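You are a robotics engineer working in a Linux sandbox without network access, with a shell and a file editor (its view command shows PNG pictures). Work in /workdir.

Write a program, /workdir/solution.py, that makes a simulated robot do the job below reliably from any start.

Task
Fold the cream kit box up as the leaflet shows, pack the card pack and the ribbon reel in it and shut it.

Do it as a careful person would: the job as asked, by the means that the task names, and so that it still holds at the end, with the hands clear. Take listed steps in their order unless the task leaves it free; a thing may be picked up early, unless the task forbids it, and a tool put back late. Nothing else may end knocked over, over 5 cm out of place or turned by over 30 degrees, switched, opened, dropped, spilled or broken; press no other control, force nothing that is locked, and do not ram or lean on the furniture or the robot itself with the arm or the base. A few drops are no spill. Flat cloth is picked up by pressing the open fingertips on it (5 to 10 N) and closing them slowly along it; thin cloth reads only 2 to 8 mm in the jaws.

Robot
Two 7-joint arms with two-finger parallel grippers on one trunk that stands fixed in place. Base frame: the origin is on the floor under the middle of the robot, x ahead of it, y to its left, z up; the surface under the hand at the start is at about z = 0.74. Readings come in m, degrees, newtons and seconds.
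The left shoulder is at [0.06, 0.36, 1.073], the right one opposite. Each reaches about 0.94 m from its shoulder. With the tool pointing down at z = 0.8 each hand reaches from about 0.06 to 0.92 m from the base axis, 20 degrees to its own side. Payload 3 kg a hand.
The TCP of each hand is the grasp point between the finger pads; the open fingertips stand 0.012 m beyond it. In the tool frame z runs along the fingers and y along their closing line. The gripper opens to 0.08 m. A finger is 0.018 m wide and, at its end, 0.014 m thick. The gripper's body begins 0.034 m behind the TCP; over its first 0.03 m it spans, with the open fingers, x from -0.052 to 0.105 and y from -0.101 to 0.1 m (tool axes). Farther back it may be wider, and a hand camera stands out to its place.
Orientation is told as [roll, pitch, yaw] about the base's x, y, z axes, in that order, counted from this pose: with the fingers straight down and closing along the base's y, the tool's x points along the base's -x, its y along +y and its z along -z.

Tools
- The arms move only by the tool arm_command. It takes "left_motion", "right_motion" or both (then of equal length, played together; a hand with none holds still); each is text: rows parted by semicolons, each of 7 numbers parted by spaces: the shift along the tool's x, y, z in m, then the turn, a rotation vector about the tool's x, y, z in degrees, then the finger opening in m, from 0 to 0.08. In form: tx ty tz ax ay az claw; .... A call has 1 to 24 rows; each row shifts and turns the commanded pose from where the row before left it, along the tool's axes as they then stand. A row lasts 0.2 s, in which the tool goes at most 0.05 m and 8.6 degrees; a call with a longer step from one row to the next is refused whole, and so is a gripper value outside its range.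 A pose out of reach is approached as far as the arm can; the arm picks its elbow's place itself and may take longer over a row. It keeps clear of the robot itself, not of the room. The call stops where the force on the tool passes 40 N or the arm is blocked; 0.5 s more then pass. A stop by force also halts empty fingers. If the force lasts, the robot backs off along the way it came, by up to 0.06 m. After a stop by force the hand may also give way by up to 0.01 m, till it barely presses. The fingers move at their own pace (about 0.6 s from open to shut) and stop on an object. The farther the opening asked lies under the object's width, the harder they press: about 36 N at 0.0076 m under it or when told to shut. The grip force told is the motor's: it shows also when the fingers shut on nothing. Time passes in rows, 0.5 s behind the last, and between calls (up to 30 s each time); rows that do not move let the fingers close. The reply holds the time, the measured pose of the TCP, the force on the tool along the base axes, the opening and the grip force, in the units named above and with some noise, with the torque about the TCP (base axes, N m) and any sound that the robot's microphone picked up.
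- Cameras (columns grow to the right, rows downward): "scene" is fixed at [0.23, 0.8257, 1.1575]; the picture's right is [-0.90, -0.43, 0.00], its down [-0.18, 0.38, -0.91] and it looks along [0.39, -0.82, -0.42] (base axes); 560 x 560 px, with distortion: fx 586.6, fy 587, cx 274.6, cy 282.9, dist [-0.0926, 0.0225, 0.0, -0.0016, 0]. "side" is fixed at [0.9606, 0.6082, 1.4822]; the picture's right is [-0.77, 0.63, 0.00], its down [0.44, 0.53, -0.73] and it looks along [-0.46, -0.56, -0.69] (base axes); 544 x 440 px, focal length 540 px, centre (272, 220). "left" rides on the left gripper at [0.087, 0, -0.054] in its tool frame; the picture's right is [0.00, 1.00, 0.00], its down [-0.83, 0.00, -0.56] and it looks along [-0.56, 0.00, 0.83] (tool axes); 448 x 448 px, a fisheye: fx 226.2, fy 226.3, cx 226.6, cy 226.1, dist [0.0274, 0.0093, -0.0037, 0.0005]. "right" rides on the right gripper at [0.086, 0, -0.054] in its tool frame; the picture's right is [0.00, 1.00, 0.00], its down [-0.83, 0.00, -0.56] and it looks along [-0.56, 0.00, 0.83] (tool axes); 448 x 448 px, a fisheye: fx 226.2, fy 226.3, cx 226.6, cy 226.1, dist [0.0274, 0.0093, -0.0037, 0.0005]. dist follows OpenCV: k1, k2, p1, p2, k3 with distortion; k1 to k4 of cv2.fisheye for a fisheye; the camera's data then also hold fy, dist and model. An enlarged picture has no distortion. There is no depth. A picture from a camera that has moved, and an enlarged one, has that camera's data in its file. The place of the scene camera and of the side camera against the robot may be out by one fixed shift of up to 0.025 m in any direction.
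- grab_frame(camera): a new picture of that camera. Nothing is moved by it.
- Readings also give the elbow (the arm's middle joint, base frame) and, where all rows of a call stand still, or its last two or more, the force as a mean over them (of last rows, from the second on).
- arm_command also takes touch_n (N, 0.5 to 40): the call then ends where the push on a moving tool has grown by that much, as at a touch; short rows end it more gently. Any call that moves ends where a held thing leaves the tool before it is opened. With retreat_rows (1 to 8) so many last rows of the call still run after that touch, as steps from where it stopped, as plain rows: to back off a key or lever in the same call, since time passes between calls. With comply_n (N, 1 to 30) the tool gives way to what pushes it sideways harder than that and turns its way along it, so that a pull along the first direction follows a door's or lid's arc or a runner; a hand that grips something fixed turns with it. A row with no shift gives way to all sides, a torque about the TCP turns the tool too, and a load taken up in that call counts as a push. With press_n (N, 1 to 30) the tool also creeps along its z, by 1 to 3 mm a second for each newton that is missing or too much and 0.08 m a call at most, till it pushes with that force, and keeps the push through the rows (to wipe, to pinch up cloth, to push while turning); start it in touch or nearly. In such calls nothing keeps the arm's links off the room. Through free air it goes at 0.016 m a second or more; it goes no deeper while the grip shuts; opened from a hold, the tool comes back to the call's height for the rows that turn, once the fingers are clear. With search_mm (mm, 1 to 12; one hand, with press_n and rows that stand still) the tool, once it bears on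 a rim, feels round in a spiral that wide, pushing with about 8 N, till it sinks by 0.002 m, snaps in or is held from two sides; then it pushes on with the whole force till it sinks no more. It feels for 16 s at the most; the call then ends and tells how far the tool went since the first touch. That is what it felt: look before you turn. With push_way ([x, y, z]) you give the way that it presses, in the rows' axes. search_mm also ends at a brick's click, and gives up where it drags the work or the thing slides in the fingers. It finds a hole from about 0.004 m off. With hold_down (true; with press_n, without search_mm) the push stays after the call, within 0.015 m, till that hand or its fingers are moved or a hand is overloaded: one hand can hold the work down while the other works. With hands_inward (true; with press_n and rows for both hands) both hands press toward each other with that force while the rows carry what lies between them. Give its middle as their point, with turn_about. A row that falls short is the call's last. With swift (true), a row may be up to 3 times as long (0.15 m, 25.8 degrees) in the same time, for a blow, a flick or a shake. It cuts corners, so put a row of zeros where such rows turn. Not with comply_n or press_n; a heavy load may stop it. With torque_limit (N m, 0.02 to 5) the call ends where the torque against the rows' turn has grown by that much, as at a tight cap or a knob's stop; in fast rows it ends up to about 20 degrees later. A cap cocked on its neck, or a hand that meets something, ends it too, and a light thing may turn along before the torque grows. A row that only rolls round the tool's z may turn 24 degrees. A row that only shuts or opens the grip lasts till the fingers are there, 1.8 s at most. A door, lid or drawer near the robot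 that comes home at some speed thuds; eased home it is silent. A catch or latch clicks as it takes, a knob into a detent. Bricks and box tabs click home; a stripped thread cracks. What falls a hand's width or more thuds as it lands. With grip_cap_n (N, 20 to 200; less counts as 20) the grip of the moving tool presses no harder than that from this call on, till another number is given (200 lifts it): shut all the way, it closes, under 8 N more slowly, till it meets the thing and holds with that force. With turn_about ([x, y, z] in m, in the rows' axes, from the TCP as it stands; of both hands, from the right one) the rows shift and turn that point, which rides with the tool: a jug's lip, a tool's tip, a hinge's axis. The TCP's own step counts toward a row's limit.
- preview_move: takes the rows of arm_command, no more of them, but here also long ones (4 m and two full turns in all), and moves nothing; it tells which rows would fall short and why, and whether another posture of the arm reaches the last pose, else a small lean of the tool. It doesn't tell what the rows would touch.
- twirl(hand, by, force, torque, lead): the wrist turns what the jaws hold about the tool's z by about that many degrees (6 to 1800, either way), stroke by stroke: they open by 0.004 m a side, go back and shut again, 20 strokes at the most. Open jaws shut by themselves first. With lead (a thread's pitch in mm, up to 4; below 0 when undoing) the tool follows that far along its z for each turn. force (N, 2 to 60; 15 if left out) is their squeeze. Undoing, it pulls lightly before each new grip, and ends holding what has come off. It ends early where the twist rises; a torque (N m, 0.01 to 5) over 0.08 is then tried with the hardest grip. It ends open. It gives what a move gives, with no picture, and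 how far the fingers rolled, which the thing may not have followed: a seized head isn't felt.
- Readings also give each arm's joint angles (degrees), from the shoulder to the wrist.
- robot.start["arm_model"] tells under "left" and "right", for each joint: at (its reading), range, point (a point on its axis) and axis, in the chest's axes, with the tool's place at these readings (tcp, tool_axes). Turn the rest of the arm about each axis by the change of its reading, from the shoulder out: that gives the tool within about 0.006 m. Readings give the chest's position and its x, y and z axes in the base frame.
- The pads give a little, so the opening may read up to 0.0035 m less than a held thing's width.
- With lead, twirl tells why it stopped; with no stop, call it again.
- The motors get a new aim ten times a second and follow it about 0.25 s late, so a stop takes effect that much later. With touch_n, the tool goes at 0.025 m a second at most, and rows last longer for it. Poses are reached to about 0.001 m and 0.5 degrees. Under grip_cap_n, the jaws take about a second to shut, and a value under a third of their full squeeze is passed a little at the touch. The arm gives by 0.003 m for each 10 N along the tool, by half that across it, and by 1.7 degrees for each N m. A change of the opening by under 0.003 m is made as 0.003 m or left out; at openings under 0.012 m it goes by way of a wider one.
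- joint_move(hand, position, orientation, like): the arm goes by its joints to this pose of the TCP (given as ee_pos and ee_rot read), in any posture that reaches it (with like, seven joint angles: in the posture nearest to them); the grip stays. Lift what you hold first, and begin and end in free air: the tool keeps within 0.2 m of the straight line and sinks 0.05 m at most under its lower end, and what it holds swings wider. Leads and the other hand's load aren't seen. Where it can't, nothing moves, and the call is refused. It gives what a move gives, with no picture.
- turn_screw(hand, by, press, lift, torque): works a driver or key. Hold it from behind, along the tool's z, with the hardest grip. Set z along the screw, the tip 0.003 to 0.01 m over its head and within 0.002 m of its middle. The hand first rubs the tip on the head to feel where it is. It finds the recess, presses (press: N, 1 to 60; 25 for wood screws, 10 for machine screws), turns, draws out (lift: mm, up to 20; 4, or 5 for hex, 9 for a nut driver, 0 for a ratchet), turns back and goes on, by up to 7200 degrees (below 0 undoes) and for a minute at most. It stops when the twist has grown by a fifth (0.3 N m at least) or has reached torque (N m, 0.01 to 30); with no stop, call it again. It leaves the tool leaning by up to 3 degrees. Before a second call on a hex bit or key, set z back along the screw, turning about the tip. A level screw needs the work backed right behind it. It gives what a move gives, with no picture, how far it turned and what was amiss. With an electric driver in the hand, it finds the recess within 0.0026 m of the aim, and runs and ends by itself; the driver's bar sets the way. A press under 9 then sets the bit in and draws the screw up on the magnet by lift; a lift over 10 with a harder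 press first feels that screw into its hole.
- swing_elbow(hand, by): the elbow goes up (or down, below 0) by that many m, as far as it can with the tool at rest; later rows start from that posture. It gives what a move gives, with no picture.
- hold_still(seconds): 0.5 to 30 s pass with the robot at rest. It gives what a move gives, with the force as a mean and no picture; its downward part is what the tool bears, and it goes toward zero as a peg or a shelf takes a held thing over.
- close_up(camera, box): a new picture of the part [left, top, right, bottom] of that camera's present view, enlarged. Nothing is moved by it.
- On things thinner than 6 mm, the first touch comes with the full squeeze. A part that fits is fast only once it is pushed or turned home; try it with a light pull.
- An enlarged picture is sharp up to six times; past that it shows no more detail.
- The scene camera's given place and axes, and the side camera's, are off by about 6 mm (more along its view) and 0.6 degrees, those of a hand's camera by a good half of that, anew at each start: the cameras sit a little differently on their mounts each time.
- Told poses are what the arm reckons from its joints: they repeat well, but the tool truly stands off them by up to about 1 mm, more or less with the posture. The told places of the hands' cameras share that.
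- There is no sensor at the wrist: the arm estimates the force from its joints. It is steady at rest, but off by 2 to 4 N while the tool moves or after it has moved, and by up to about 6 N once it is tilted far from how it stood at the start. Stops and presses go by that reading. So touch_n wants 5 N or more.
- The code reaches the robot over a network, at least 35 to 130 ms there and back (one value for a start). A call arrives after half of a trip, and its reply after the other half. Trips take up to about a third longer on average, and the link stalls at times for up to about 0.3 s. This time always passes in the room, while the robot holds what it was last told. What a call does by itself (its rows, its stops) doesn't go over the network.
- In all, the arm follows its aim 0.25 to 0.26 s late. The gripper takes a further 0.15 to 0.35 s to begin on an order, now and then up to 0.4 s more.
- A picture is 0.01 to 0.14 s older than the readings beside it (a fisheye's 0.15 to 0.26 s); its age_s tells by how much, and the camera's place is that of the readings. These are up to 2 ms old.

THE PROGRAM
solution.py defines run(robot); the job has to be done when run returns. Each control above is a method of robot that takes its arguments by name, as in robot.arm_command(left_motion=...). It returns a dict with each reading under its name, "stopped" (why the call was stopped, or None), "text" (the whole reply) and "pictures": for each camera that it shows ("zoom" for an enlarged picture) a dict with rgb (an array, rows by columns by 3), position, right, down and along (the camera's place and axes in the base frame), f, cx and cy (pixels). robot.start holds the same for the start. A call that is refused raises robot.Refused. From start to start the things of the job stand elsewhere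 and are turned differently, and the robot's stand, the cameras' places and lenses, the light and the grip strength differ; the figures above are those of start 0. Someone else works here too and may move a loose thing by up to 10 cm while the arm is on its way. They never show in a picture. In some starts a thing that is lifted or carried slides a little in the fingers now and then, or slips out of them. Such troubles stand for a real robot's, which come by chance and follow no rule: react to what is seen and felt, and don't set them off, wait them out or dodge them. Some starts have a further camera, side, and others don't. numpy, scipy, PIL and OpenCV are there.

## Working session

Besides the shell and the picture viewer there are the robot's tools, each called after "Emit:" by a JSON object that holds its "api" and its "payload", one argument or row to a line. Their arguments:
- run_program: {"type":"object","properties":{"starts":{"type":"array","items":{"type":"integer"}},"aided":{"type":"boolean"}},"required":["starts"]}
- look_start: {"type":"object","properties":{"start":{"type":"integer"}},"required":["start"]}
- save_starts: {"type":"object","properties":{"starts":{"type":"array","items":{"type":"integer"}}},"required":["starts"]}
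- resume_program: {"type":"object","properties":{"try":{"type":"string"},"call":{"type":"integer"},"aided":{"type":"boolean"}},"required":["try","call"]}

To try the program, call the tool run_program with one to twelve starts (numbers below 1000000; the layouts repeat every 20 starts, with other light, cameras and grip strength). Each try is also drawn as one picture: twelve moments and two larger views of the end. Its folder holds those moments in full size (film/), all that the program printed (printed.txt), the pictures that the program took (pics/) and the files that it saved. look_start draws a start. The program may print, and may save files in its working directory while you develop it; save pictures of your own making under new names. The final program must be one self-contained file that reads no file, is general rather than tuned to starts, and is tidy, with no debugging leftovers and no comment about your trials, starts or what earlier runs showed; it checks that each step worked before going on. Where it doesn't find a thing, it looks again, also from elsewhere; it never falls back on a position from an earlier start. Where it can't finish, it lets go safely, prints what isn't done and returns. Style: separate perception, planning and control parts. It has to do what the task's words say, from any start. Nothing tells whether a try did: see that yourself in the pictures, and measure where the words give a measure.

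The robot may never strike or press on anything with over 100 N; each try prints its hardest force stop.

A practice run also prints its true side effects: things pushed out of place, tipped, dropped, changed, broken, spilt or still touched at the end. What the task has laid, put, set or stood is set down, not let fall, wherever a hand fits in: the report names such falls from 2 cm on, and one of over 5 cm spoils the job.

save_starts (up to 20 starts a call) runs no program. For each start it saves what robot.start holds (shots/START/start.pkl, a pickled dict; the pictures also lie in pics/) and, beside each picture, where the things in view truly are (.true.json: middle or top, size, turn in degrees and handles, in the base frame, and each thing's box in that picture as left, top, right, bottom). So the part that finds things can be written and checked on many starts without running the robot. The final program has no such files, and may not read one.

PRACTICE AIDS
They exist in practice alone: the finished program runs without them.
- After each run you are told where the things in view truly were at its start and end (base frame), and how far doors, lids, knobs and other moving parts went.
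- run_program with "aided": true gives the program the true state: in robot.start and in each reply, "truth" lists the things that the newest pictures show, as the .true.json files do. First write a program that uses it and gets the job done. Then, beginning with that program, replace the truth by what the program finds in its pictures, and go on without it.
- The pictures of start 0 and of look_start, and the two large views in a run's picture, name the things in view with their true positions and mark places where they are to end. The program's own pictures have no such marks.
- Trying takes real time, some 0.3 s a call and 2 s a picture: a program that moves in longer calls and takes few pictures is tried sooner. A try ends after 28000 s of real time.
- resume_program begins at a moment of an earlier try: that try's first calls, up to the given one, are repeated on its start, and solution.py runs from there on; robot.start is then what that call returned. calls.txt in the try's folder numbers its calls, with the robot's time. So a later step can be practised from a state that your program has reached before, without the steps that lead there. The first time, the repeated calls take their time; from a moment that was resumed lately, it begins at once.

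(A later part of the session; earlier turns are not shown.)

```bash
cd /workdir; cat src/d_arms.py
```

```text
# ======================================================================================
# Control: the arms
# ======================================================================================

SHOULDERS = {LEFT: vec(60, 360, 1073), RIGHT: vec(60, -360, 1073)}
MIDDLE_YAW = {LEFT: -60.0, RIGHT: 90.0}
ROW_TURN = 8.0
CALL_ROWS = 24


class Blocked(Exception):
    """A move was stopped by force or fell short."""


def lean_and_yaw(hand, axes):
    """Splits tool axes into a lean (rotation vector) and a yaw within that wrist's range."""
    pivot = np.cross(-Z, axes[:, 2])
    lean = unit(pivot) * np.degrees(np.arctan2(np.linalg.norm(pivot), -axes[2, 2]))
    upright = turn(lean, -1) @ axes @ DOWN
    yaw = np.degrees(np.arctan2(upright[1, 0], upright[0, 0]))
    return lean, (yaw - MIDDLE_YAW[hand] + 180) % 360 - 180 + MIDDLE_YAW[hand]


def rows_between(hand, start, path, step):
    """Poses from start along the path, each within one row's shift and turn of the last."""
    poses = []
    for goal in path:
        gap = start.gap if goal.gap is None else goal.gap
        (lean0, yaw0), (lean1, yaw1) = lean_and_yaw(hand, start.axes), lean_and_yaw(hand, goal.axes)
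        angle = np.linalg.norm(lean1 - lean0) + abs(yaw1 - yaw0)
        count = int(np.ceil(max(np.linalg.norm(goal.position - start.position) / step,
                                angle / ROW_TURN, 1) - 1e-6))
        for share in blend(0, 1, count):
            axes = turn(lean0 + share * (lean1 - lean0), 1) @ attitude(yaw0 + share * (yaw1 - yaw0))
            poses.append(Pose(start.position + share * (goal.position - start.position), axes, gap))
        start = poses[-1]
    return poses


def motion_text(start, poses):
    rows = []
    for pose in poses:
        shift = (pose.position - start.position) @ start.axes / 1000
        twist = Rotation.from_matrix(start.axes.T @ pose.axes).as_rotvec(degrees=True)
        rows.append(" ".join(f"{value:.6f}" for value in (*shift, *twist, pose.gap / 1000)))
        start = pose
    return ";".join(rows)


def arm_shape(model, hand, angles):
    """The TCP, the tool's turn and the elbow's outward swivel at these joint angles."""
    axes, shift, points = np.eye(3), np.zeros(3), []
    for rest, point, axis, angle in zip(model["at"], np.array(model["point"]), np.array(model["axis"]), angles):
        points.append(shift + axes @ point)
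        bend = turn(unit(axis), angle - rest)
        axes, shift = axes @ bend, shift + axes @ (point - bend @ point)
    line, upper_arm = unit(points[4] - points[1]), points[3] - points[1]
    aside = unit(np.cross(Z, line))
    swivel = np.degrees(np.arctan2(upper_arm @ aside, upper_arm @ np.cross(line, aside)))
    return shift + axes @ vec(*model["tcp"]), axes, swivel * np.sign(SHOULDERS[hand][1])


def postures_toward(model, hand, angles, swivel):
    """Joint angles that leave the tool where it is, in small steps to the given swivel."""
    tcp, axes, start = arm_shape(model, hand, angles)

    def miss(trial, wanted):
        new_tcp, new_axes, new_swivel = arm_shape(model, hand, trial)
        twist = Rotation.from_matrix(new_axes @ axes.T).as_rotvec(degrees=True)
        return np.r_[1000 * (new_tcp - tcp), 3 * twist, 0.3 * (new_swivel - wanted)]

    low, high = np.array(model["range"]).T
    postures = []
    for wanted in blend(start, swivel, int((abs(swivel - start) + 11) / 15)):
        angles = least_squares(miss, np.clip(angles, low + 3, high - 3), bounds=(low + 2, high - 2),
                               args=(wanted,), max_nfev=30).x
        postures.append(angles)
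    return postures


class Arms:
    """Turns paths of world poses into calls, and keeps the readings and the commanded poses."""

    def __init__(self, robot):
        self.robot = robot
        self.reading = robot.start
        self.heard = ""
        self.aim = {}
        for hand in HANDS:
            pose = self.pose(hand)
            self.aim[hand] = pose._replace(gap=float(np.clip(round(pose.gap), 0, WIDE_OPEN)))

    def pose(self, hand):
        turned = Rotation.from_euler("xyz", self.reading[hand + "_ee_rot"], degrees=True)
        return Pose(1000 * vec(*self.reading[hand + "_ee_pos"]), turned.as_matrix() @ DOWN,
                    1000 * self.reading[hand + "_finger_gap"])

    def force(self, hand):
        return vec(*self.reading[hand + "_ft_force"])

    def take(self, reply):
        self.reading = reply
        self.heard += str(reply.get("heard") or "")

    def resync(self, hand):
        self.aim[hand] = self.pose(hand)._replace(gap=self.aim[hand].gap)

    def wait(self, seconds):
        self.take(self.robot.hold_still(seconds=seconds))

    def move(self, paths, step=40.0, settle=0, **options):
        """Plays a path for each hand named. False if a touch or a lost grip ended it early."""
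        rows = {hand: rows_between(hand, self.aim[hand], path, step) for hand, path in paths.items()}
        length = max(map(len, rows.values())) + settle
        for poses in rows.values():
            poses += poses[-1:] * (length - len(poses))
        for first in range(0, length, CALL_ROWS):
            chunk = {hand: poses[first:first + CALL_ROWS] for hand, poses in rows.items()}
            motions = {hand + "_motion": motion_text(self.aim[hand], poses) for hand, poses in chunk.items()}
            self.take(self.robot.arm_command(**motions, **options))
            stopped, short = self.reading["stopped"], "out of reach" in self.reading["text"]
            for hand, poses in chunk.items():
                self.aim[hand] = poses[-1]
                if stopped or short or "press_n" in options:
                    self.resync(hand)
            if short or (stopped and "touch_n" not in options and "left the tool" not in stopped):
                raise Blocked(stopped or "out of reach")
            if stopped:
                return False
        return True

    def travel(self, paths, step=40.0, settle=1):
        """A move that ends in free air, where the commanded pose can be read back."""
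        done = self.move(paths, step, settle)
        for hand in paths:
            self.resync(hand)
        return done

    def set_elbow(self, hand, swivel):
        """Swings the elbow outward by this angle from upright; the tool keeps its place."""
        model, place = self.robot.start["arm_model"][hand], self.reading
        for angles in postures_toward(model, hand, vec(*place[hand + "_joint angles"]), swivel):
            self.take(self.robot.joint_move(hand=hand, position=place[hand + "_ee_pos"],
                                            orientation=place[hand + "_ee_rot"], like=angles.tolist()))
            self.resync(hand)

    def jaws(self, hand, gap):
        return self.move({hand: [self.aim[hand]._replace(gap=gap)]}, settle=4)

    def bear_down(self, hand, force, tare):
        """From 2 mm above a surface, presses on it and keeps the push after the call."""
        start = self.aim[hand]
        inward = unit((SHOULDERS[hand] - start.position) * (1, 1, 0)) * force / 8
        loaded = moved(start, 0.7 * inward - (2 + force / 4) * Z)
        self.move({hand: [loaded]}, step=3, settle=2)
        rows = [moved(loaded, 0.3 * inward * min(1, row / 3)) for row in range(6)]
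        self.move({hand: rows}, press_n=float(np.clip(force + tare[2], 5, 30)), hold_down=True,
                  push_way=[float(value) for value in -Z @ start.axes])

    def lift(self, hand, height):
        """Takes the push off and rises straight up."""
        self.resync(hand)
        self.travel({hand: [moved(self.aim[hand], rise * Z) for rise in (12, max(height, 14))]})
```

```bash
cd /workdir; cat -n src/e_job.py
```

```text
     1	
     2	# ======================================================================================
     3	# Control: the job, step by step
     4	# ======================================================================================
     5	
     6	
     7	ELBOWS = {LEFT: 20, RIGHT: 0}
     8	
     9	
    10	class Packer:
    11	    def __init__(self, robot):
    12	        self.arms = Arms(robot)
    13	        self.eyes = Eyes(robot, self.arms)
    14	        self.box = None
    15	        self.table = None
    16	        self.pressing = set()
    17	
    18	    # ---- moves in the box frame
    19	
    20	    def move(self, hand, path, **options):
    21	        return self.arms.move({hand: [self.box.to_world(pose) for pose in path]}, **options)
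    22	
    23	    def travel(self, hand, *path, step=40.0):
    24	        return self.arms.travel({hand: [self.box.to_world(pose) for pose in path]}, step)
    25	
    26	    def force(self, hand):
    27	        return self.arms.force(hand) @ self.box.axes
    28	
    29	    def look(self, expected=None):
    30	        self.box = self.eyes.track(self.box, expected or {})
    31	
    32	    def angle(self, name):
    33	        return self.box.angles[name]
    34	
    35	    def ready(self, hand, *path):
    36	        self.travel(hand, *path)
    37	        self.arms.set_elbow(hand, ELBOWS[hand])
    38	
    39	    def hold(self, spot):
    40	        self.travel(spot.hand, spot.pose(15))
    41	        self.move(spot.hand, [spot.pose(2)], step=7, settle=2)
    42	        self.arms.bear_down(spot.hand, spot.force, self.arms.force(spot.hand))
    43	        self.pressing.add(spot.hand)
    44	
    45	    def release(self, hand, height):
    46	        self.arms.lift(hand, height)
    47	        self.pressing.discard(hand)
    48	
    49	    # ---- skills
    50	
    51	    def bite(self, panel, push, stops=(8, 17, 30, 50)):
    52	        """Raises a flat panel: the fingers push on its cut edge and carry it up by friction."""
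    53	        hand, length = panel.hand, panel.length
    54	
    55	        def go(points, **options):
    56	            self.move(hand, [panel.pose(*point) for point in points], settle=2, **options)
    57	            return panel.point_of(self.box.from_world(self.arms.pose(hand))), panel.in_plane(self.force(hand))
    58	
    59	        self.travel(hand, panel.above(10))
    60	        _, tare = go([(length + 7, 10)])
    61	        aim = vec(length - 4, -1)
    62	        point, force = go([(length + 6, -0.5), aim], step=4)
    63	        for _ in range(3):
    64	            missing = push - (force - tare)[0]
    65	            if missing < 2:
    66	                break
    67	            aim[0] -= min(0.36 * missing, 4)
    68	            point, force = go([aim])
    69	        offset = vec(point[0] - length, aim[1])
    70	        squeeze, angle = point[0] - aim[0], 0
    71	        for stop in stops:
    72	            point, force = go([offset + panel.underside(a, length) - squeeze * heading(a) * (1, 0.8)
    73	                               for a in blend(angle, stop, 4)])
    74	            wanted = push * (1 - max(0, stop - 20) / 90)
    75	            squeeze += np.clip(0.3 * (wanted - (force - tare) @ heading(stop)), -2.5, 2.5)
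    76	            angle = stop
    77	        self.move(hand, [panel.above(point[1] + 4)], step=10)
    78	        self.travel(hand, panel.above(80))
    79	
    80	    def sweep(self, panel, top, dwell=10):
    81	        """Folds a raised panel past its place and lets the crease set."""
    82	        down, over, back = panel.sweep(top)
    83	        self.travel(panel.hand, *down[:1], step=20)
    84	        self.move(panel.hand, down[1:] + over, step=10, settle=2)
    85	        self.arms.wait(dwell)
    86	        self.travel(panel.hand, *back, step=20)
    87	
    88	    def fold_ear(self, hand, side, end, top=147):
    89	        self.travel(hand, ear_pose(side, end, 0, 65, 16))
    90	        self.travel(hand, ear_pose(side, end, 0, 15, 16), step=20)
    91	        self.move(hand, [ear_pose(side, end, 0, 15, back) for back in (10, 5, 0)]
    92	                  + [ear_pose(side, end, angle) for angle in blend(0, top, 19)], settle=2)
    93	        self.arms.wait(8)
    94	        self.travel(hand, *[ear_pose(side, end, angle) for angle in blend(top, 45, 7)], ear_pose(side, end, 45, 85))
    95	        self.look({part("back ear" if end > 0 else "front ear", side): 90})
    96	
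    97	    def nudge_side(self, side):
    98	        self.travel(LEFT, nudge_pose(side, 108, 90))
    99	        self.move(LEFT, [nudge_pose(side, 108, 42), nudge_pose(side, HALF_X, 42)], step=20, settle=2)
   100	        self.travel(LEFT, nudge_pose(side, 104, 42), nudge_pose(side, 104, 90), step=20)
   101	
   102	    # ---- the steps
   103	
   104	    def survey(self):
   105	        self.arms.travel({hand: [pose] for hand, pose in survey_views().items()})
   106	        self.box = self.eyes.find_blank()
   107	        for views in calibration_views(self.box):
   108	            self.arms.travel({hand: [pose] for hand, pose in views.items()})
   109	            self.eyes.add_views()
   110	        self.box, self.table = self.eyes.calibrate(self.box)
   111	
   112	    def slide_blank(self, goal, height):
   113	        """Pushes the flat blank by two of its corners, the fingertips just above the table."""
   114	        corners = pushing_poses(self.box, goal)
   115	
   116	        def paths(places, z):
   117	            return {hand: [self.box.placed(*place).to_world(moved(corners[hand], z * Z)) for place in places]
   118	                    for hand in HANDS}
   119	
   120	        self.arms.travel(paths([self.box.place], 130))
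   121	        self.look()
   122	        self.arms.travel(paths([self.box.place], 12))
   123	        self.arms.travel(paths([self.box.place], height), step=5)
   124	        route = slide_route(self.table, self.box.place, goal)
   125	        for first in range(0, len(route), 14):
   126	            self.arms.travel(paths(route[first:first + 14], height))
   127	        self.box = self.box.placed(*goal)
   128	        self.arms.travel(paths([goal], 110))
   129	        self.look()
   130	
   131	    def place_blank(self):
   132	        goal = choose_place(self.table)
   133	        for height in (1.2, 0.8, 0.4, 0.0):
   134	            if np.all(np.abs(self.box.place - goal) < (7, 7, 3)):
   135	                return
   136	            self.slide_blank(goal, height)
   137	        raise Unfinished("the blank could not be slid to where it can be folded")
   138	
   139	    def raise_sides(self):
   140	        self.arms.travel({LEFT: [self.box.to_world(at((0, 140, 120), ON_BASE.axes, WIDE_OPEN))],
   141	                          RIGHT: [self.box.to_world(at((0, -200, 130), DOWN, 0.0))]})
   142	        self.arms.set_elbow(LEFT, ELBOWS[LEFT])
   143	        self.look()
   144	        self.hold(ON_BASE)
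   145	        self.ready(RIGHT, FRONT_EDGE.above(70))
   146	        self.look()
   147	        self.bite(FRONT_EDGE, 15, (10, 22, 36, 55, 72))
   148	        self.look({"wall top": 10, "inner wall": 20})
   149	        for side in (FAR, NEAR):
   150	            panel = SIDE_EDGES[side]
   151	            aside = at((side * 160, -120, 90), panel.axes)
   152	            self.travel(RIGHT, at((0, -150, 90), panel.axes), aside, panel.above(60))
   153	            self.bite(panel, 13)
   154	            self.travel(RIGHT, aside)
   155	            self.look({panel.name: 20})
   156	        self.release(LEFT, 20)
   157	        self.hold(ON_LID)
   158	        for side in (NEAR, FAR):
   159	            panel = SIDE_FACES[side]
   160	            self.travel(RIGHT, at((side * 60, -20, 100), panel.axes), panel.above(80))
   161	            self.look()
   162	            self.sweep(panel, 153)
   163	            self.look({panel.name: 90})
   164	
   165	    def fold_ears(self):
   166	        for side in (FAR, NEAR):
   167	            self.ready(RIGHT, at((0, -110, 100), attitude(90)))
   168	            self.fold_ear(RIGHT, side, -1)
   169	        self.travel(RIGHT, at((0, -108, 100), attitude(90), WIDE_OPEN))
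   170	        self.hold(ON_FRONT_WALL)
   171	        self.release(LEFT, 100)
   172	        self.travel(LEFT, at((0, 160, 110), DOWN, 0.0))
   173	        self.look()
   174	        for side in (NEAR, FAR):
   175	            self.ready(LEFT, at((0, 110, 100), attitude(-90)))
   176	            self.fold_ear(LEFT, side, 1)
   177	            if side == NEAR and self.angle("near side") < 86:
   178	                self.nudge_side(side)
   179	
   180	    def raise_front_wall(self):
   181	        axes = attitude(90, 0, 31)
   182	        self.ready(LEFT, at((40, 110, 110), DOWN), at((86, 60, 110), attitude(90, 0, 20), 50))
   183	        self.travel(LEFT, at((HALF_X + 15, 35, 106), axes), at((HALF_X + 15, 35, 38), axes))
   184	        self.move(LEFT, [at((HALF_X, 35, 38), axes)], settle=2)
   185	        tare = self.arms.force(LEFT)
   186	        self.arms.jaws(LEFT, 0.0)
   187	        self.arms.resync(LEFT)
   188	        self.arms.bear_down(LEFT, 25, tare)
   189	        self.pressing.add(LEFT)
   190	        self.release(RIGHT, 70)
   191	        self.ready(RIGHT, scoop_pose(-195, 70, 38))
   192	        self.look()
   193	        under, up, back = scoop_paths()
   194	        self.move(RIGHT, under, step=20)
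   195	        self.move(RIGHT, up, settle=2)
   196	        self.arms.wait(6)
   197	        self.travel(RIGHT, *back)
   198	        self.look({"front wall": 40})
   199	
   200	    def lock_front_wall(self):
   201	        self.arms.resync(LEFT)
   202	        self.arms.jaws(LEFT, 40.0)
   203	        self.release(LEFT, 70)
   204	        self.ready(LEFT, ON_LID_ROOT.pose(95))
   205	        self.hold(ON_LID_ROOT)
   206	        self.ready(RIGHT, at((0, -185, 125), attitude(0, 0, -30), ROLL_GAP))
   207	        self.look()
   208	        path = roll_path()
   209	        self.travel(RIGHT, path[0])
   210	        self.move(RIGHT, path[1:], settle=2)
   211	        self.move(RIGHT, [astride_front(-70, z, ROLL_GAP) for z in (60, 19)], step=6, settle=2)
   212	        for gap in (26, 18, 12):
   213	            self.move(RIGHT, [astride_front(-70, 19, gap)], settle=4)
   214	        self.move(RIGHT, [astride_front(-68.5, 17, 8.4)], settle=5)
   215	        self.arms.heard = ""
   216	        for z in (10, 5, 1, -2):
   217	            while not self.move(RIGHT, [astride_front(-68.5, z, 8.4)], step=2, settle=2):
   218	                pass
   219	            if self.force(RIGHT)[2] > 26 or self.arms.heard:
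   220	                break
   221	        self.arms.wait(5)
   222	        self.arms.jaws(RIGHT, 30.0)
   223	        self.arms.lift(RIGHT, 80)
   224	        self.look({"front wall": 90, "wall top": 79, "inner wall": 100})
   225	
   226	    def fold_wings(self):
   227	        self.release(LEFT, 100)
   228	        self.ready(LEFT, at((120, 260, 130), DOWN, 0.0))
   229	        self.ready(RIGHT, at((-30, -40, 170), attitude(30), 58), BESIDE_WING[FAR].pose(120))
   230	        self.hold(BESIDE_WING[FAR])
   231	        self.fold_wing(FAR)
   232	        self.travel(LEFT, at((110, 270, 130), attitude(36), 30))
   233	        self.release(RIGHT, 90)
   234	        self.ready(RIGHT, at((-120, 150, 120), attitude(120), 0.0), at((-140, 187, 100), attitude(180)))
   235	        self.ready(LEFT, BESIDE_WING[NEAR].pose(95))
   236	        self.hold(BESIDE_WING[NEAR])
   237	        self.fold_wing(NEAR)
   238	
   239	    def fold_wing(self, side):
   240	        panel = WINGS[side]
   241	        self.travel(panel.hand, panel.above(70))
   242	        self.look()
   243	        self.bite(panel, 10)
   244	        self.look({panel.name: 20})
   245	        self.sweep(panel, 151)
   246	        self.look({panel.name: 88})
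   247	
   248	    def crease_flap(self):
   249	        self.release(LEFT, 100)
   250	        self.ready(LEFT, at((45, 310, 130), attitude(-20)), at((45, 310, 110), attitude(-90), 0.0))
   251	        self.ready(RIGHT, BESIDE_FLAP.pose(110))
   252	        self.hold(BESIDE_FLAP)
   253	        self.travel(LEFT, FLAP_EDGE.above(80))
   254	        self.look()
   255	        self.bite(FLAP_EDGE, 13)
   256	        self.look({"flap": 20})
   257	        self.sweep(FLAP_EDGE, 103, dwell=4)
   258	        self.look({"flap": 58})
   259	
   260	    def raise_back_wall(self):
   261	        self.release(RIGHT, 110)
   262	        self.ready(RIGHT, at((0, 0, 130), attitude(90, 0, -10), 0.0), bar_on_rim_pose(85))
   263	        self.travel(RIGHT, bar_on_rim_pose(12))
   264	        tare = self.arms.force(RIGHT)
   265	        self.move(RIGHT, [bar_on_rim_pose(-8)], touch_n=6)
   266	        self.arms.resync(RIGHT)
   267	        self.arms.bear_down(RIGHT, 25, tare)
   268	        self.pressing.add(RIGHT)
   269	        self.travel(LEFT, wing_grip_pose(0, 0, height=90)._replace(gap=30.0))
   270	        self.look()
   271	        self.travel(LEFT, wing_grip_pose(0, 0))
   272	        self.arms.jaws(LEFT, 0.0)
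   273	        self.move(LEFT, [wing_grip_pose(wall, min(4, 0.4 * wall), min(0.5, wall / 10)) for wall in blend(0, 48, 20)],
   274	                  settle=2)
   275	        self.arms.wait(5)
   276	        self.move(LEFT, [wing_grip_pose(wall, 1) for wall in blend(48, 19, 7)], settle=2)
   277	        self.arms.jaws(LEFT, 30.0)
   278	        self.arms.resync(LEFT)
   279	        self.travel(LEFT, wing_grip_pose(19, 1, height=90))
   280	        self.travel(LEFT, at((60, 290, 150), attitude(-90, 0, 10), 0.0), at((0, 290, 130), attitude(-90, 0, 25)))
   281	        self.look({"back wall": 19})
   282	        up = [(19, 0, 103, 35), (30, 2, 105, 45), (45, 3, 107, 45), (60, 4, 100, 38), (75, 4, 95, 28), (90, 6, 90, 18)]
   283	        self.travel(LEFT, at((0, 260, 40), attitude(-90, 0, 35)))
   284	        self.move(LEFT, [behind_lid_pose(*up[0])] + through(up, behind_lid_pose), step=10, settle=2)
   285	        self.arms.wait(8)
   286	        self.travel(LEFT, *through([up[-1], (60, 4, 95, 38), (38, 2, 103, 48)], behind_lid_pose),
   287	                    at((0, 260, 100), attitude(-90, 0, 48)))
   288	        self.release(RIGHT, 110)
   289	        self.look({"back wall": 44})
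   290	
   291	    def pack(self, name):
   292	        thing = self.eyes.find_thing(name)
   293	        axes = attitude(thing.yaw)
   294	        grip = at((*thing.position[:2], thing.bottom + GRIP_HEIGHT), axes, WIDE_OPEN)
   295	        self.arms.travel({RIGHT: [moved(grip, 100 * Z)]})
   296	        self.arms.travel({RIGHT: [grip]})
   297	        self.arms.jaws(RIGHT, thing.width - 8)
   298	        self.arms.travel({RIGHT: [moved(self.arms.aim[RIGHT], 75 * Z)]})
   299	        self.travel(RIGHT, seat_pose(name, 80))
   300	        self.travel(RIGHT, seat_pose(name, 10))
   301	        self.move(RIGHT, [seat_pose(name, -3)], touch_n=5)
   302	        self.arms.resync(RIGHT)
   303	        self.arms.jaws(RIGHT, thing.width + 8)
   304	        self.arms.lift(RIGHT, 100)
   305	        self.look()
   306	
   307	    def shut_lid(self):
   308	        self.ready(RIGHT, ON_FRONT_CORNER.pose(50))
   309	        self.ready(LEFT, at((CUP_X, 250, 170), attitude(0, 0, 48), CUP_GAP))
   310	        self.look()
   311	        self.hold(ON_FRONT_CORNER)
   312	        self.look()
   313	        fold, enter, home = closing_paths()
   314	        self.travel(LEFT, fold[0])
   315	        self.move(LEFT, fold[1:], settle=2)
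   316	        self.move(LEFT, enter, settle=2)
   317	        self.arms.resync(RIGHT)
   318	        start = self.arms.aim[RIGHT]
   319	        self.arms.travel({RIGHT: [moved(start, 10 * Z), moved(start, self.box.axes @ vec(0, -50, 14))]}, step=10)
   320	        self.pressing.discard(RIGHT)
   321	        self.travel(RIGHT, at((-60, -240, 140), attitude(90)))
   322	        self.move(LEFT, home, settle=2)
   323	        self.arms.wait(10)
   324	        self.arms.lift(LEFT, 100)
   325	        self.arms.wait(10)
   326	        self.look({"back wall": 90, "lid": 90, "flap": 88})
   327	
   328	    def steps(self):
   329	        return [("find the box", self.survey),
   330	                ("slide the blank within reach", self.place_blank),
   331	                ("raise the sides", self.raise_sides),
   332	                ("fold the ears in", self.fold_ears),
   333	                ("raise the front wall", self.raise_front_wall),
   334	                ("roll the front wall in and lock its tabs", self.lock_front_wall),
   335	                ("fold the wings", self.fold_wings),
   336	                ("crease the flap", self.crease_flap),
   337	                ("raise the back wall", self.raise_back_wall),
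   338	                ("pack the card pack", lambda: self.pack("card pack")),
   339	                ("pack the ribbon reel", lambda: self.pack("ribbon reel")),
   340	                ("shut the lid", self.shut_lid)]
   341	
   342	
   343	def run(robot):
   344	    packer = Packer(robot)
   345	    for _, step in packer.steps():
   346	        step()
```

```bash
cd /workdir; cat src/x_hook.py src/y_truth.py dev/build.sh dev/dry2.py dev/drys.sh dev/rec.py dev/mont.py dev/util.py dev/truth.py
```

```text
# ---------------------------------------------------------------- practice hook
import json, pickle, traceback
np.set_printoptions(precision=1, suppress=True, linewidth=200)
def log(*a):
    with open('log.txt','a') as f: print(*a,file=f)
TRUE_NAMES={'front wall':'front wall','wall top':'wall top','inner wall':'inner wall','back wall':'back wall','lid':'lid','flap':'lid flap'}
for _s,_w in ((NEAR,'left'),(FAR,'right')):
    TRUE_NAMES.update({part('side',_s):_w+' side',part('front ear',_s):_w+' front ear',part('back ear',_s):_w+' back ear',part('wing',_s):_w+' lid wing'})
SHORT={n:''.join(w[0] for w in n.split()) for n in CREASES}; SHORT.update({'front wall':'FW','wall top':'WT','inner wall':'IW','back wall':'BW','lid':'L','flap':'F'})
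class Rec:
    def __init__(s,robot,n=0):
        s.robot=robot; s.start=robot.start; s.n=n; s.T={}; s.calls=[]; s.note(robot.start); s.last=robot.start; s.Refused=robot.Refused
    def note(s,r):
        for t in r.get('truth',[]): s.T[t['name'].replace('cream kit box ','')]=dict(t,n=s.n)
    def __getattr__(s,name):
        def call(**kw):
            r=getattr(s.robot,name)(**kw); s.n+=1; s.note(r)
            if 'left_ee_pos' in r: s.last=r
            s.calls.append((s.n,name,kw,{k:v for k,v in r.items() if k not in ('pictures','truth','text')},{k:t.get('now') for k,t in s.T.items() if 'now' in t and t['n']==s.n},s.T.get('cream kit box')))
            extra=[l for l in r.get('text','').split('\n') if l.strip() and not l.startswith(('t:','left_','right_','chest','left joints','right joints','stops so far'))]
            if extra and name not in ('grab_frame','close_up') and 'touch_n' not in kw: log(f'   #{s.n} !',' / '.join(extra)[-160:])
            return r
        return call
    def true_box(s,old=None,fresh=3):
        T=s.T
        if 'cream kit box' not in T: return None
        b=T['cream kit box']; ang={n:(T[t]['now'] if t in T else 0.0) for n,t in TRUE_NAMES.items()}
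        box=Box(b['centre'][0]*1000,b['centre'][1]*1000,b['yaw'],ang)
        use=[n for n in ('front wall','back wall','lid','flap','near side','far side','wall top') if TRUE_NAMES[n] in T and T[TRUE_NAMES[n]]['n']==b['n']]
        F=box.frames(); A=np.array([box.origin]+[F[n][0]@(PANELS[n].hinge+MID*Z)+F[n][1] for n in use])[:,:2]
        B=np.array([b['centre']]+[T[TRUE_NAMES[n]]['pivot'] for n in use])[:,:2]*1000
        a,c=A-A.mean(0),B-B.mean(0); d=np.degrees(np.arctan2((a[:,0]*c[:,1]-a[:,1]*c[:,0]).sum(),(a*c).sum()+1e4))
        o=B.mean(0)+turn(Z,d)[:2,:2]@(A[0]-A.mean(0))
        return Box(o[0],o[1],box.yaw+d,ang)
def brief(box,old=None):
    return f"({box.x:.1f},{box.y:.1f},{box.yaw:.1f}) "+' '.join(f'{SHORT[n]}={a:.0f}' for n,a in box.angles.items() if abs(a-(old.angles[n] if old else 0))>1.5)
def practise(robot,cls,first=None,last=None,n=0,prepare=None):
    global REC,P
    REC=Rec(robot,n); P=cls(REC)
    for name in ('hold','bite','sweep','nudge_side','fold_ear'):
        def wrap(name=name,f=getattr(P,name)):
            def g(*a,**k):
                o=f(*a,**k); r=REC.last; b=REC.true_box()
                if name=='hold': log(f"  #{REC.n} hold {a[0].hand} F{P.force(a[0].hand)}")
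                return o
            return g
        setattr(P,name,wrap())
    if prepare: prepare(P)
    names=[s[0] for s in P.steps()]; i0=[i for i,s in enumerate(names) if first in s][0] if first else 0; i1=[i for i,s in enumerate(names) if last in s][0] if last else len(names)
    try:
        for what,step in P.steps()[i0:i1+1]:
            log(f'== #{REC.n} t={REC.last["t"]:.0f} {what}'); step()
        log(f'== #{REC.n} end',brief(REC.true_box()) if REC.true_box() else '')
    except Exception as e:
        log(f'FAIL #{REC.n}',repr(e)[:200],[f'{f.name}:{f.lineno}' for f in traceback.extract_tb(e.__traceback__)[1:]],'\n  ',brief(REC.true_box()) if REC.true_box() else '','\n  ',REC.last['left_joint angles'],REC.last['right_joint angles'],REC.last['left_ft_force'],REC.last['right_ft_force'])
        REC.grab_frame(camera='scene')
    pickle.dump(REC.calls,open('rec.pkl','wb'))
Thing=namedtuple('Thing','position yaw bottom width')
class TrueTable:
    def __init__(s,T,box):
        s.rects=[]; s.near_edge=box.x-250
        if 'goods board' in T: t=T['goods board']; s.rects.append((vec(*t['centre'][:2])*1000,t['yaw'],vec(60,150)))
        if 'leaflet' in T: t=T['leaflet']; s.rects.append((vec(*t['centre'][:2])*1000,t['yaw'],vec(210,96.5)))
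    def room(s,p):
        out=np.full(p.shape[:-1],99.0)
        for c,yaw,h in s.rects:
            q=np.abs((p-c)@turn(Z,yaw)[:2,:2])-h
            out=np.minimum(out,np.linalg.norm(np.maximum(q,0),axis=-1)+np.minimum(q.max(-1),0))
        return out
class Eyes:
    def __init__(s,robot,arms): s.robot,s.arms=robot,arms; s.old=None
    def shoot(s,tag,prior=None,expected=None):
        for h in HANDS:
            if not PICTURES: break
            s.robot.grab_frame(camera=h)
        b=s.robot.true_box()
        with open('looks.jsonl','a') as f:
            print(json.dumps(dict(tag=tag,n=s.robot.n,box=[b.x,b.y,b.yaw],angles=b.angles,expected=expected,tilt=s.robot.T['cream kit box']['tilt'],stale=[n for n,t in TRUE_NAMES.items() if s.robot.T.get(t,{'n':0})['n']<s.robot.n-2],
                prior=prior and [prior.x,prior.y,prior.yaw,prior.angles],things={k:s.robot.T.get(k) for k in ('card pack','ribbon reel','goods board','leaflet')},
                hands={h:[list(s.arms.pose(h).position),s.arms.pose(h).axes.tolist(),s.arms.pose(h).gap] for h in HANDS})),file=f)
        log(f'  #{s.robot.n} {tag} {brief(b,s.old)}',f"tilt{s.robot.T['cream kit box']['tilt']}" if s.robot.T['cream kit box']['tilt'] else ''); s.old=b
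        return b
    def find_blank(s): return s.shoot('survey')
    def add_views(s): s.shoot('calib')
    def calibrate(s,box):
        b=s.robot.true_box(); t=TrueTable(s.robot.T,b); log('  goal',choose_place(t),len(t.rects)); return b,t
    def track(s,box,expected): return s.shoot('look',box,expected)
    def find_thing(s,name):
        t=s.robot.T[name]; p=vec(*t['centre'])*1000
        s.arms.travel({RIGHT:[at((p[0],p[1],TABLE_Z+130),attitude(0),WIDE_OPEN)]}); s.shoot('thing')
        t=s.robot.T[name]; p=vec(*t['centre'])*1000
        return Thing(p,(t['yaw']+180)%180-90,p[2]-8,55 if name=='card pack' else 52)
PICTURES=True
#!/bin/bash
# build.sh truth|see|final ["run body"]
cd /workdir/src
case $1 in
 truth) cat a_geometry.py c_planning.py d_arms.py e_job.py x_hook.py y_truth.py > ../solution.py;;
 see) cat a_geometry.py b_perception.py c_planning.py d_arms.py e_job.py x_hook.py y_see.py > ../solution.py;;
 final) cat a_geometry.py b_perception.py c_planning.py d_arms.py e_job.py > ../solution.py; exit;;
esac
printf '%s\n' "${3:-}" "def run(robot):" "    ${2:-practise(robot,Packer)}" >> ../solution.py
"""dry run of src/*: dry2.py x y yaw [first last]; prints clearances for each look"""
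import os
os.environ['OMP_NUM_THREADS']=os.environ['OPENBLAS_NUM_THREADS']='1'
import sys, inspect
sys.path.insert(0,'/workdir/dev')
from clear import *
import ikreal
G={}
exec(''.join(open('/workdir/src/'+f).read() for f in ('a_geometry.py','c_planning.py','d_arms.py','e_job.py')),G)
pose=[float(v) for v in sys.argv[1:4]]; ALL=os.environ.get('ALL'); LEAF=float(os.environ.get('LEAF',172))
class Fake:
    class Refused(Exception): pass
    def __init__(s):
        s.start=dict(TR.start(0),arm_model=AM)
        s.q={h:np.array(s.start[h+'_joint angles'],float) for h in ('left','right')}
        s.p={h:(V(*s.start[h+'_ee_pos']),rpy(s.start[h+'_ee_rot']),0.08) for h in s.q}
        for h in s.q: s.q[h],_=track(h,s.q[h],*s.p[h][:2])
        s.t=0; s.n=0; s.reset(); s.P=None
    def reset(s): s.o=dict(hands=(999,),arms=(999,),lim=(999,),err=(0,),wall=(999,),leaf=(999,))
    def put(s,k,v,big=False):
        if (v>s.o[k][:len(v)]) if big else (v<s.o[k][:len(v)]): s.o[k]=v+(s.where,)
    def reply(s):
        r={'t':s.t,'stopped':None,'text':''}
        for h in s.q:
            p,R,g=s.p[h]; r[h+'_ee_pos']=list(p); r[h+'_ee_rot']=list(Rot.from_matrix(R@DOWN).as_euler('xyz',degrees=True))
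            r[h+'_ft_force']=[0,0,0]; r[h+'_ft_torque']=[0,0,0]; r[h+'_finger_gap']=g; r[h+'_joint angles']=list(s.q[h]); r[h+'_gripper_force']=0; r[h+'_elbow']=list(fk(h,s.q[h])[2][3])
        return r
    def joint_move(s,hand,position,orientation,like):
        q0=s.q[hand]; s.q[hand],e=ik(hand,like,*s.p[hand][:2]); s.n+=1
        s.dev=max(getattr(s,'dev',0),np.linalg.norm(fk(hand,(q0+s.q[hand])/2)[0]-s.p[hand][0])); return s.reply()
    def arm_command(s,left_motion=None,right_motion=None,**kw):
        s.where='/'.join(f'{f.function}:{f.lineno-OFF}' for f in inspect.stack()[1:7][::-1] if f.function not in ('move','travel','<module>','<lambda>','go') and f.lineno>OFF)
        M={h:[[float(v) for v in r.split()] for r in m.split(';')] for h,m in (('left',left_motion),('right',right_motion)) if m}
        n=len(next(iter(M.values()))); assert n<=24; s.n+=1
        for i in range(n):
            for h,m in M.items():
                p,R,g=s.p[h]; r=m[i]; assert np.linalg.norm(r[:3])<=0.05 and np.linalg.norm(r[3:6])<=8.6,(r,s.where)
                s.p[h]=(p+R@V(*r[:3]),R@Rot.from_rotvec(r[3:6],degrees=True).as_matrix(),r[6])
                s.q[h],e=ikreal.step(h,s.q[h],*s.p[h][:2]); s.put('err',(round(e*1000),h[0]),True)
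                lo,hi=np.array(AM[h]['range']).T; d=np.minimum(s.q[h]-lo,hi-s.q[h]); s.put('lim',(round(d.min()),h[0]+str(int(d.argmin())+1)))
            s.t+=0.2
            if i%3==2 or i==n-1:
                s.put('wall',(round(1000*min(min(a[1],b[1])-r for n,a,b,r in caps('right',s.q['right']))),))
                if np.linalg.norm(s.p['left'][0]-s.p['right'][0])<0.3: s.put('hands',hand_hand(s.p['left'],s.p['right']))
                s.put('arms',arms(s.q['left'],s.q['right'],s.p['left'],s.p['right']))
                for h in M:
                    for nm,Q in hand_pts(h,s.p[h]).items():
                        Q=(Q*1000-s.P.box.origin)@s.P.box.axes; s.put('leaf',(round((LEAF+0.72*Q[:,2]-Q[:,0]).min()*0.81),h[0],nm))
        s.t+=0.5
        return s.reply()
    def hold_still(s,seconds): s.t+=seconds; return s.reply()
OFF=sum(len(open('/workdir/src/'+f).read().split('\n'))-1 for f in ('a_geometry.py','c_planning.py','d_arms.py'))
def report():
    o=F.o; bad={'hands':o['hands'][0]<18,'arms':o['arms'][0]<28,'lim':o['lim'][0]<4,'err':o['err'][0]>1,'wall':o['wall'][0]<-510,'leaf':o['leaf'][0]<2}
    t=' '.join(f"{k}{v}".replace("'","").replace(' ','') for k,v in o.items() if bad[k] or (ALL and len(v)>1))
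    if t: print(f'#{F.n}',t,*([np.round(F.q['left']),np.round(F.q['right'])] if os.environ.get('Q') else []))
    F.reset()
class Eyes:
    def __init__(s,*a): pass
    def track(s,box,expected): report(); return box.folded(expected)
    def find_thing(s,name):
        from collections import namedtuple
        return namedtuple('T','position yaw bottom width')(V(pose[0]+(60 if 'reel' in name else -70),-200,756),0,748,55)
G['Eyes']=Eyes
exec(os.environ.get('SET',''),G)
F=Fake(); P=F.P=G['Packer'](F); P.box=G['Box'](*pose)
P.arms.travel({h:[p] for h,p in G['calibration_views'](P.box)[0].items()}); F.reset()
steps=P.steps(); names=[s[0] for s in steps]
i0=[i for i,s in enumerate(names) if sys.argv[4] in s][0] if len(sys.argv)>4 else 2
i1=[i for i,s in enumerate(names) if sys.argv[5] in s][0] if len(sys.argv)>5 else 99
for what,step in steps[i0:i1+1]: step()
report(); print(pose,'calls',F.n,'t',round(F.t),'dev',round(1000*getattr(F,'dev',0)))
#!/bin/bash
# drys.sh "x y yaw" ... ; env STEPS
cd /workdir; i=0
for p in "$@"; do python3 dev/dry2.py $p $STEPS > /tmp/dry_$i.txt 2>&1 & i=$((i+1)); if (( i % 2 == 0 )); then wait; fi; done; wait
for ((k=0;k<i;k++)); do cat /tmp/dry_$k.txt; done
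import sys,pickle,numpy as np
np.set_printoptions(precision=1,suppress=True,linewidth=200)
d,a,b=sys.argv[1],int(sys.argv[2]),int(sys.argv[3]); names=sys.argv[4:]
for n,name,kw,r,ang,box in pickle.load(open(f'/workdir/runs/{d}/rec.pkl','rb')):
    if a<=n<=b and 'left_ee_pos' in r and name!='grab_frame':
        o=f'#{n}'
        for h in ('left','right'):
            if h+'_motion' in kw or name!='arm_command': o+=f" {h[0].upper()}{np.array(r[h+'_ee_pos'])*1000} F{np.array(r[h+'_ft_force'])} g{r[h+'_finger_gap']*1000:.0f}"+(f" q{np.round(r[h+'_joint angles']).astype(int)}" if 'q' in names else '')
        print(o,np.round(np.array(box['centre'][:2])*1000).astype(int),int(box['yaw']),f"t{box['tilt']}" if box['tilt'] else '',' '.join(f"{ang.get(k)}" for k in names if k!='q'),r.get('heard') or '')
import sys, numpy as np
from PIL import Image, ImageDraw
def mont(files, cols, out, size=None, labels=None):
    ims=[Image.open(f).convert('RGB') if isinstance(f,str) else Image.fromarray(f) for f in files]
    if size: ims=[i.resize((size,int(size*i.height/i.width)),Image.LANCZOS) for i in ims]
    w=max(i.width for i in ims);h=max(i.height for i in ims)
    rows=(len(ims)+cols-1)//cols
    M=Image.new('RGB',(w*cols,h*rows))
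    d=ImageDraw.Draw(M)
    for k,i in enumerate(ims):
        M.paste(i,((k%cols)*w,(k//cols)*h))
        lab=labels[k] if labels else (files[k].split('/')[-1] if isinstance(files[k],str) else str(k))
        d.text(((k%cols)*w+3,(k//cols)*h+3),lab,fill=(255,255,0))
    M.save(out)
if __name__=='__main__':
    mont(sys.argv[4:],int(sys.argv[2]),sys.argv[1],int(sys.argv[3]) or None)
from lib import *
def load(f):
    p=json.load(open(f.replace('.png','.json'))); p['rgb']=np.array(Image.open(f).convert('RGB')); return p
def rect(pic,c,yaw,xr,yr,z,res):
    X,Y=np.meshgrid(np.arange(xr[0],xr[1],res),np.arange(yr[0],yr[1],res),indexing='ij')
    P=np.stack([X,Y,np.full_like(X,z,dtype=float)],-1)/1000@rz(yaw).T+c
    u=project(pic,P).astype(np.float32)
    return cv2.remap(pic['rgb'],u[...,0],u[...,1],cv2.INTER_CUBIC)
import json,glob,pickle,numpy as np
def truth(s):
    T={}
    for f in glob.glob(f'/workdir/shots/{s}/pics/*.true.json'):
        for t in json.load(open(f))['things']: T[t['name'].replace('cream kit box ','')]=t
    return T
def frame(T):
    c=np.array(T['cream kit box']['centre'][:2])
    far=[n for n in ('lid flap','lid','back wall') if n in T][0]
    d=np.array(T[far]['centre'][:2])-c
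    yaw=np.arctan2(d[1],d[0])-np.pi/2
    return c,yaw
def start(s): return pickle.load(open(f'/workdir/shots/{s}/start.pkl','rb'))
```

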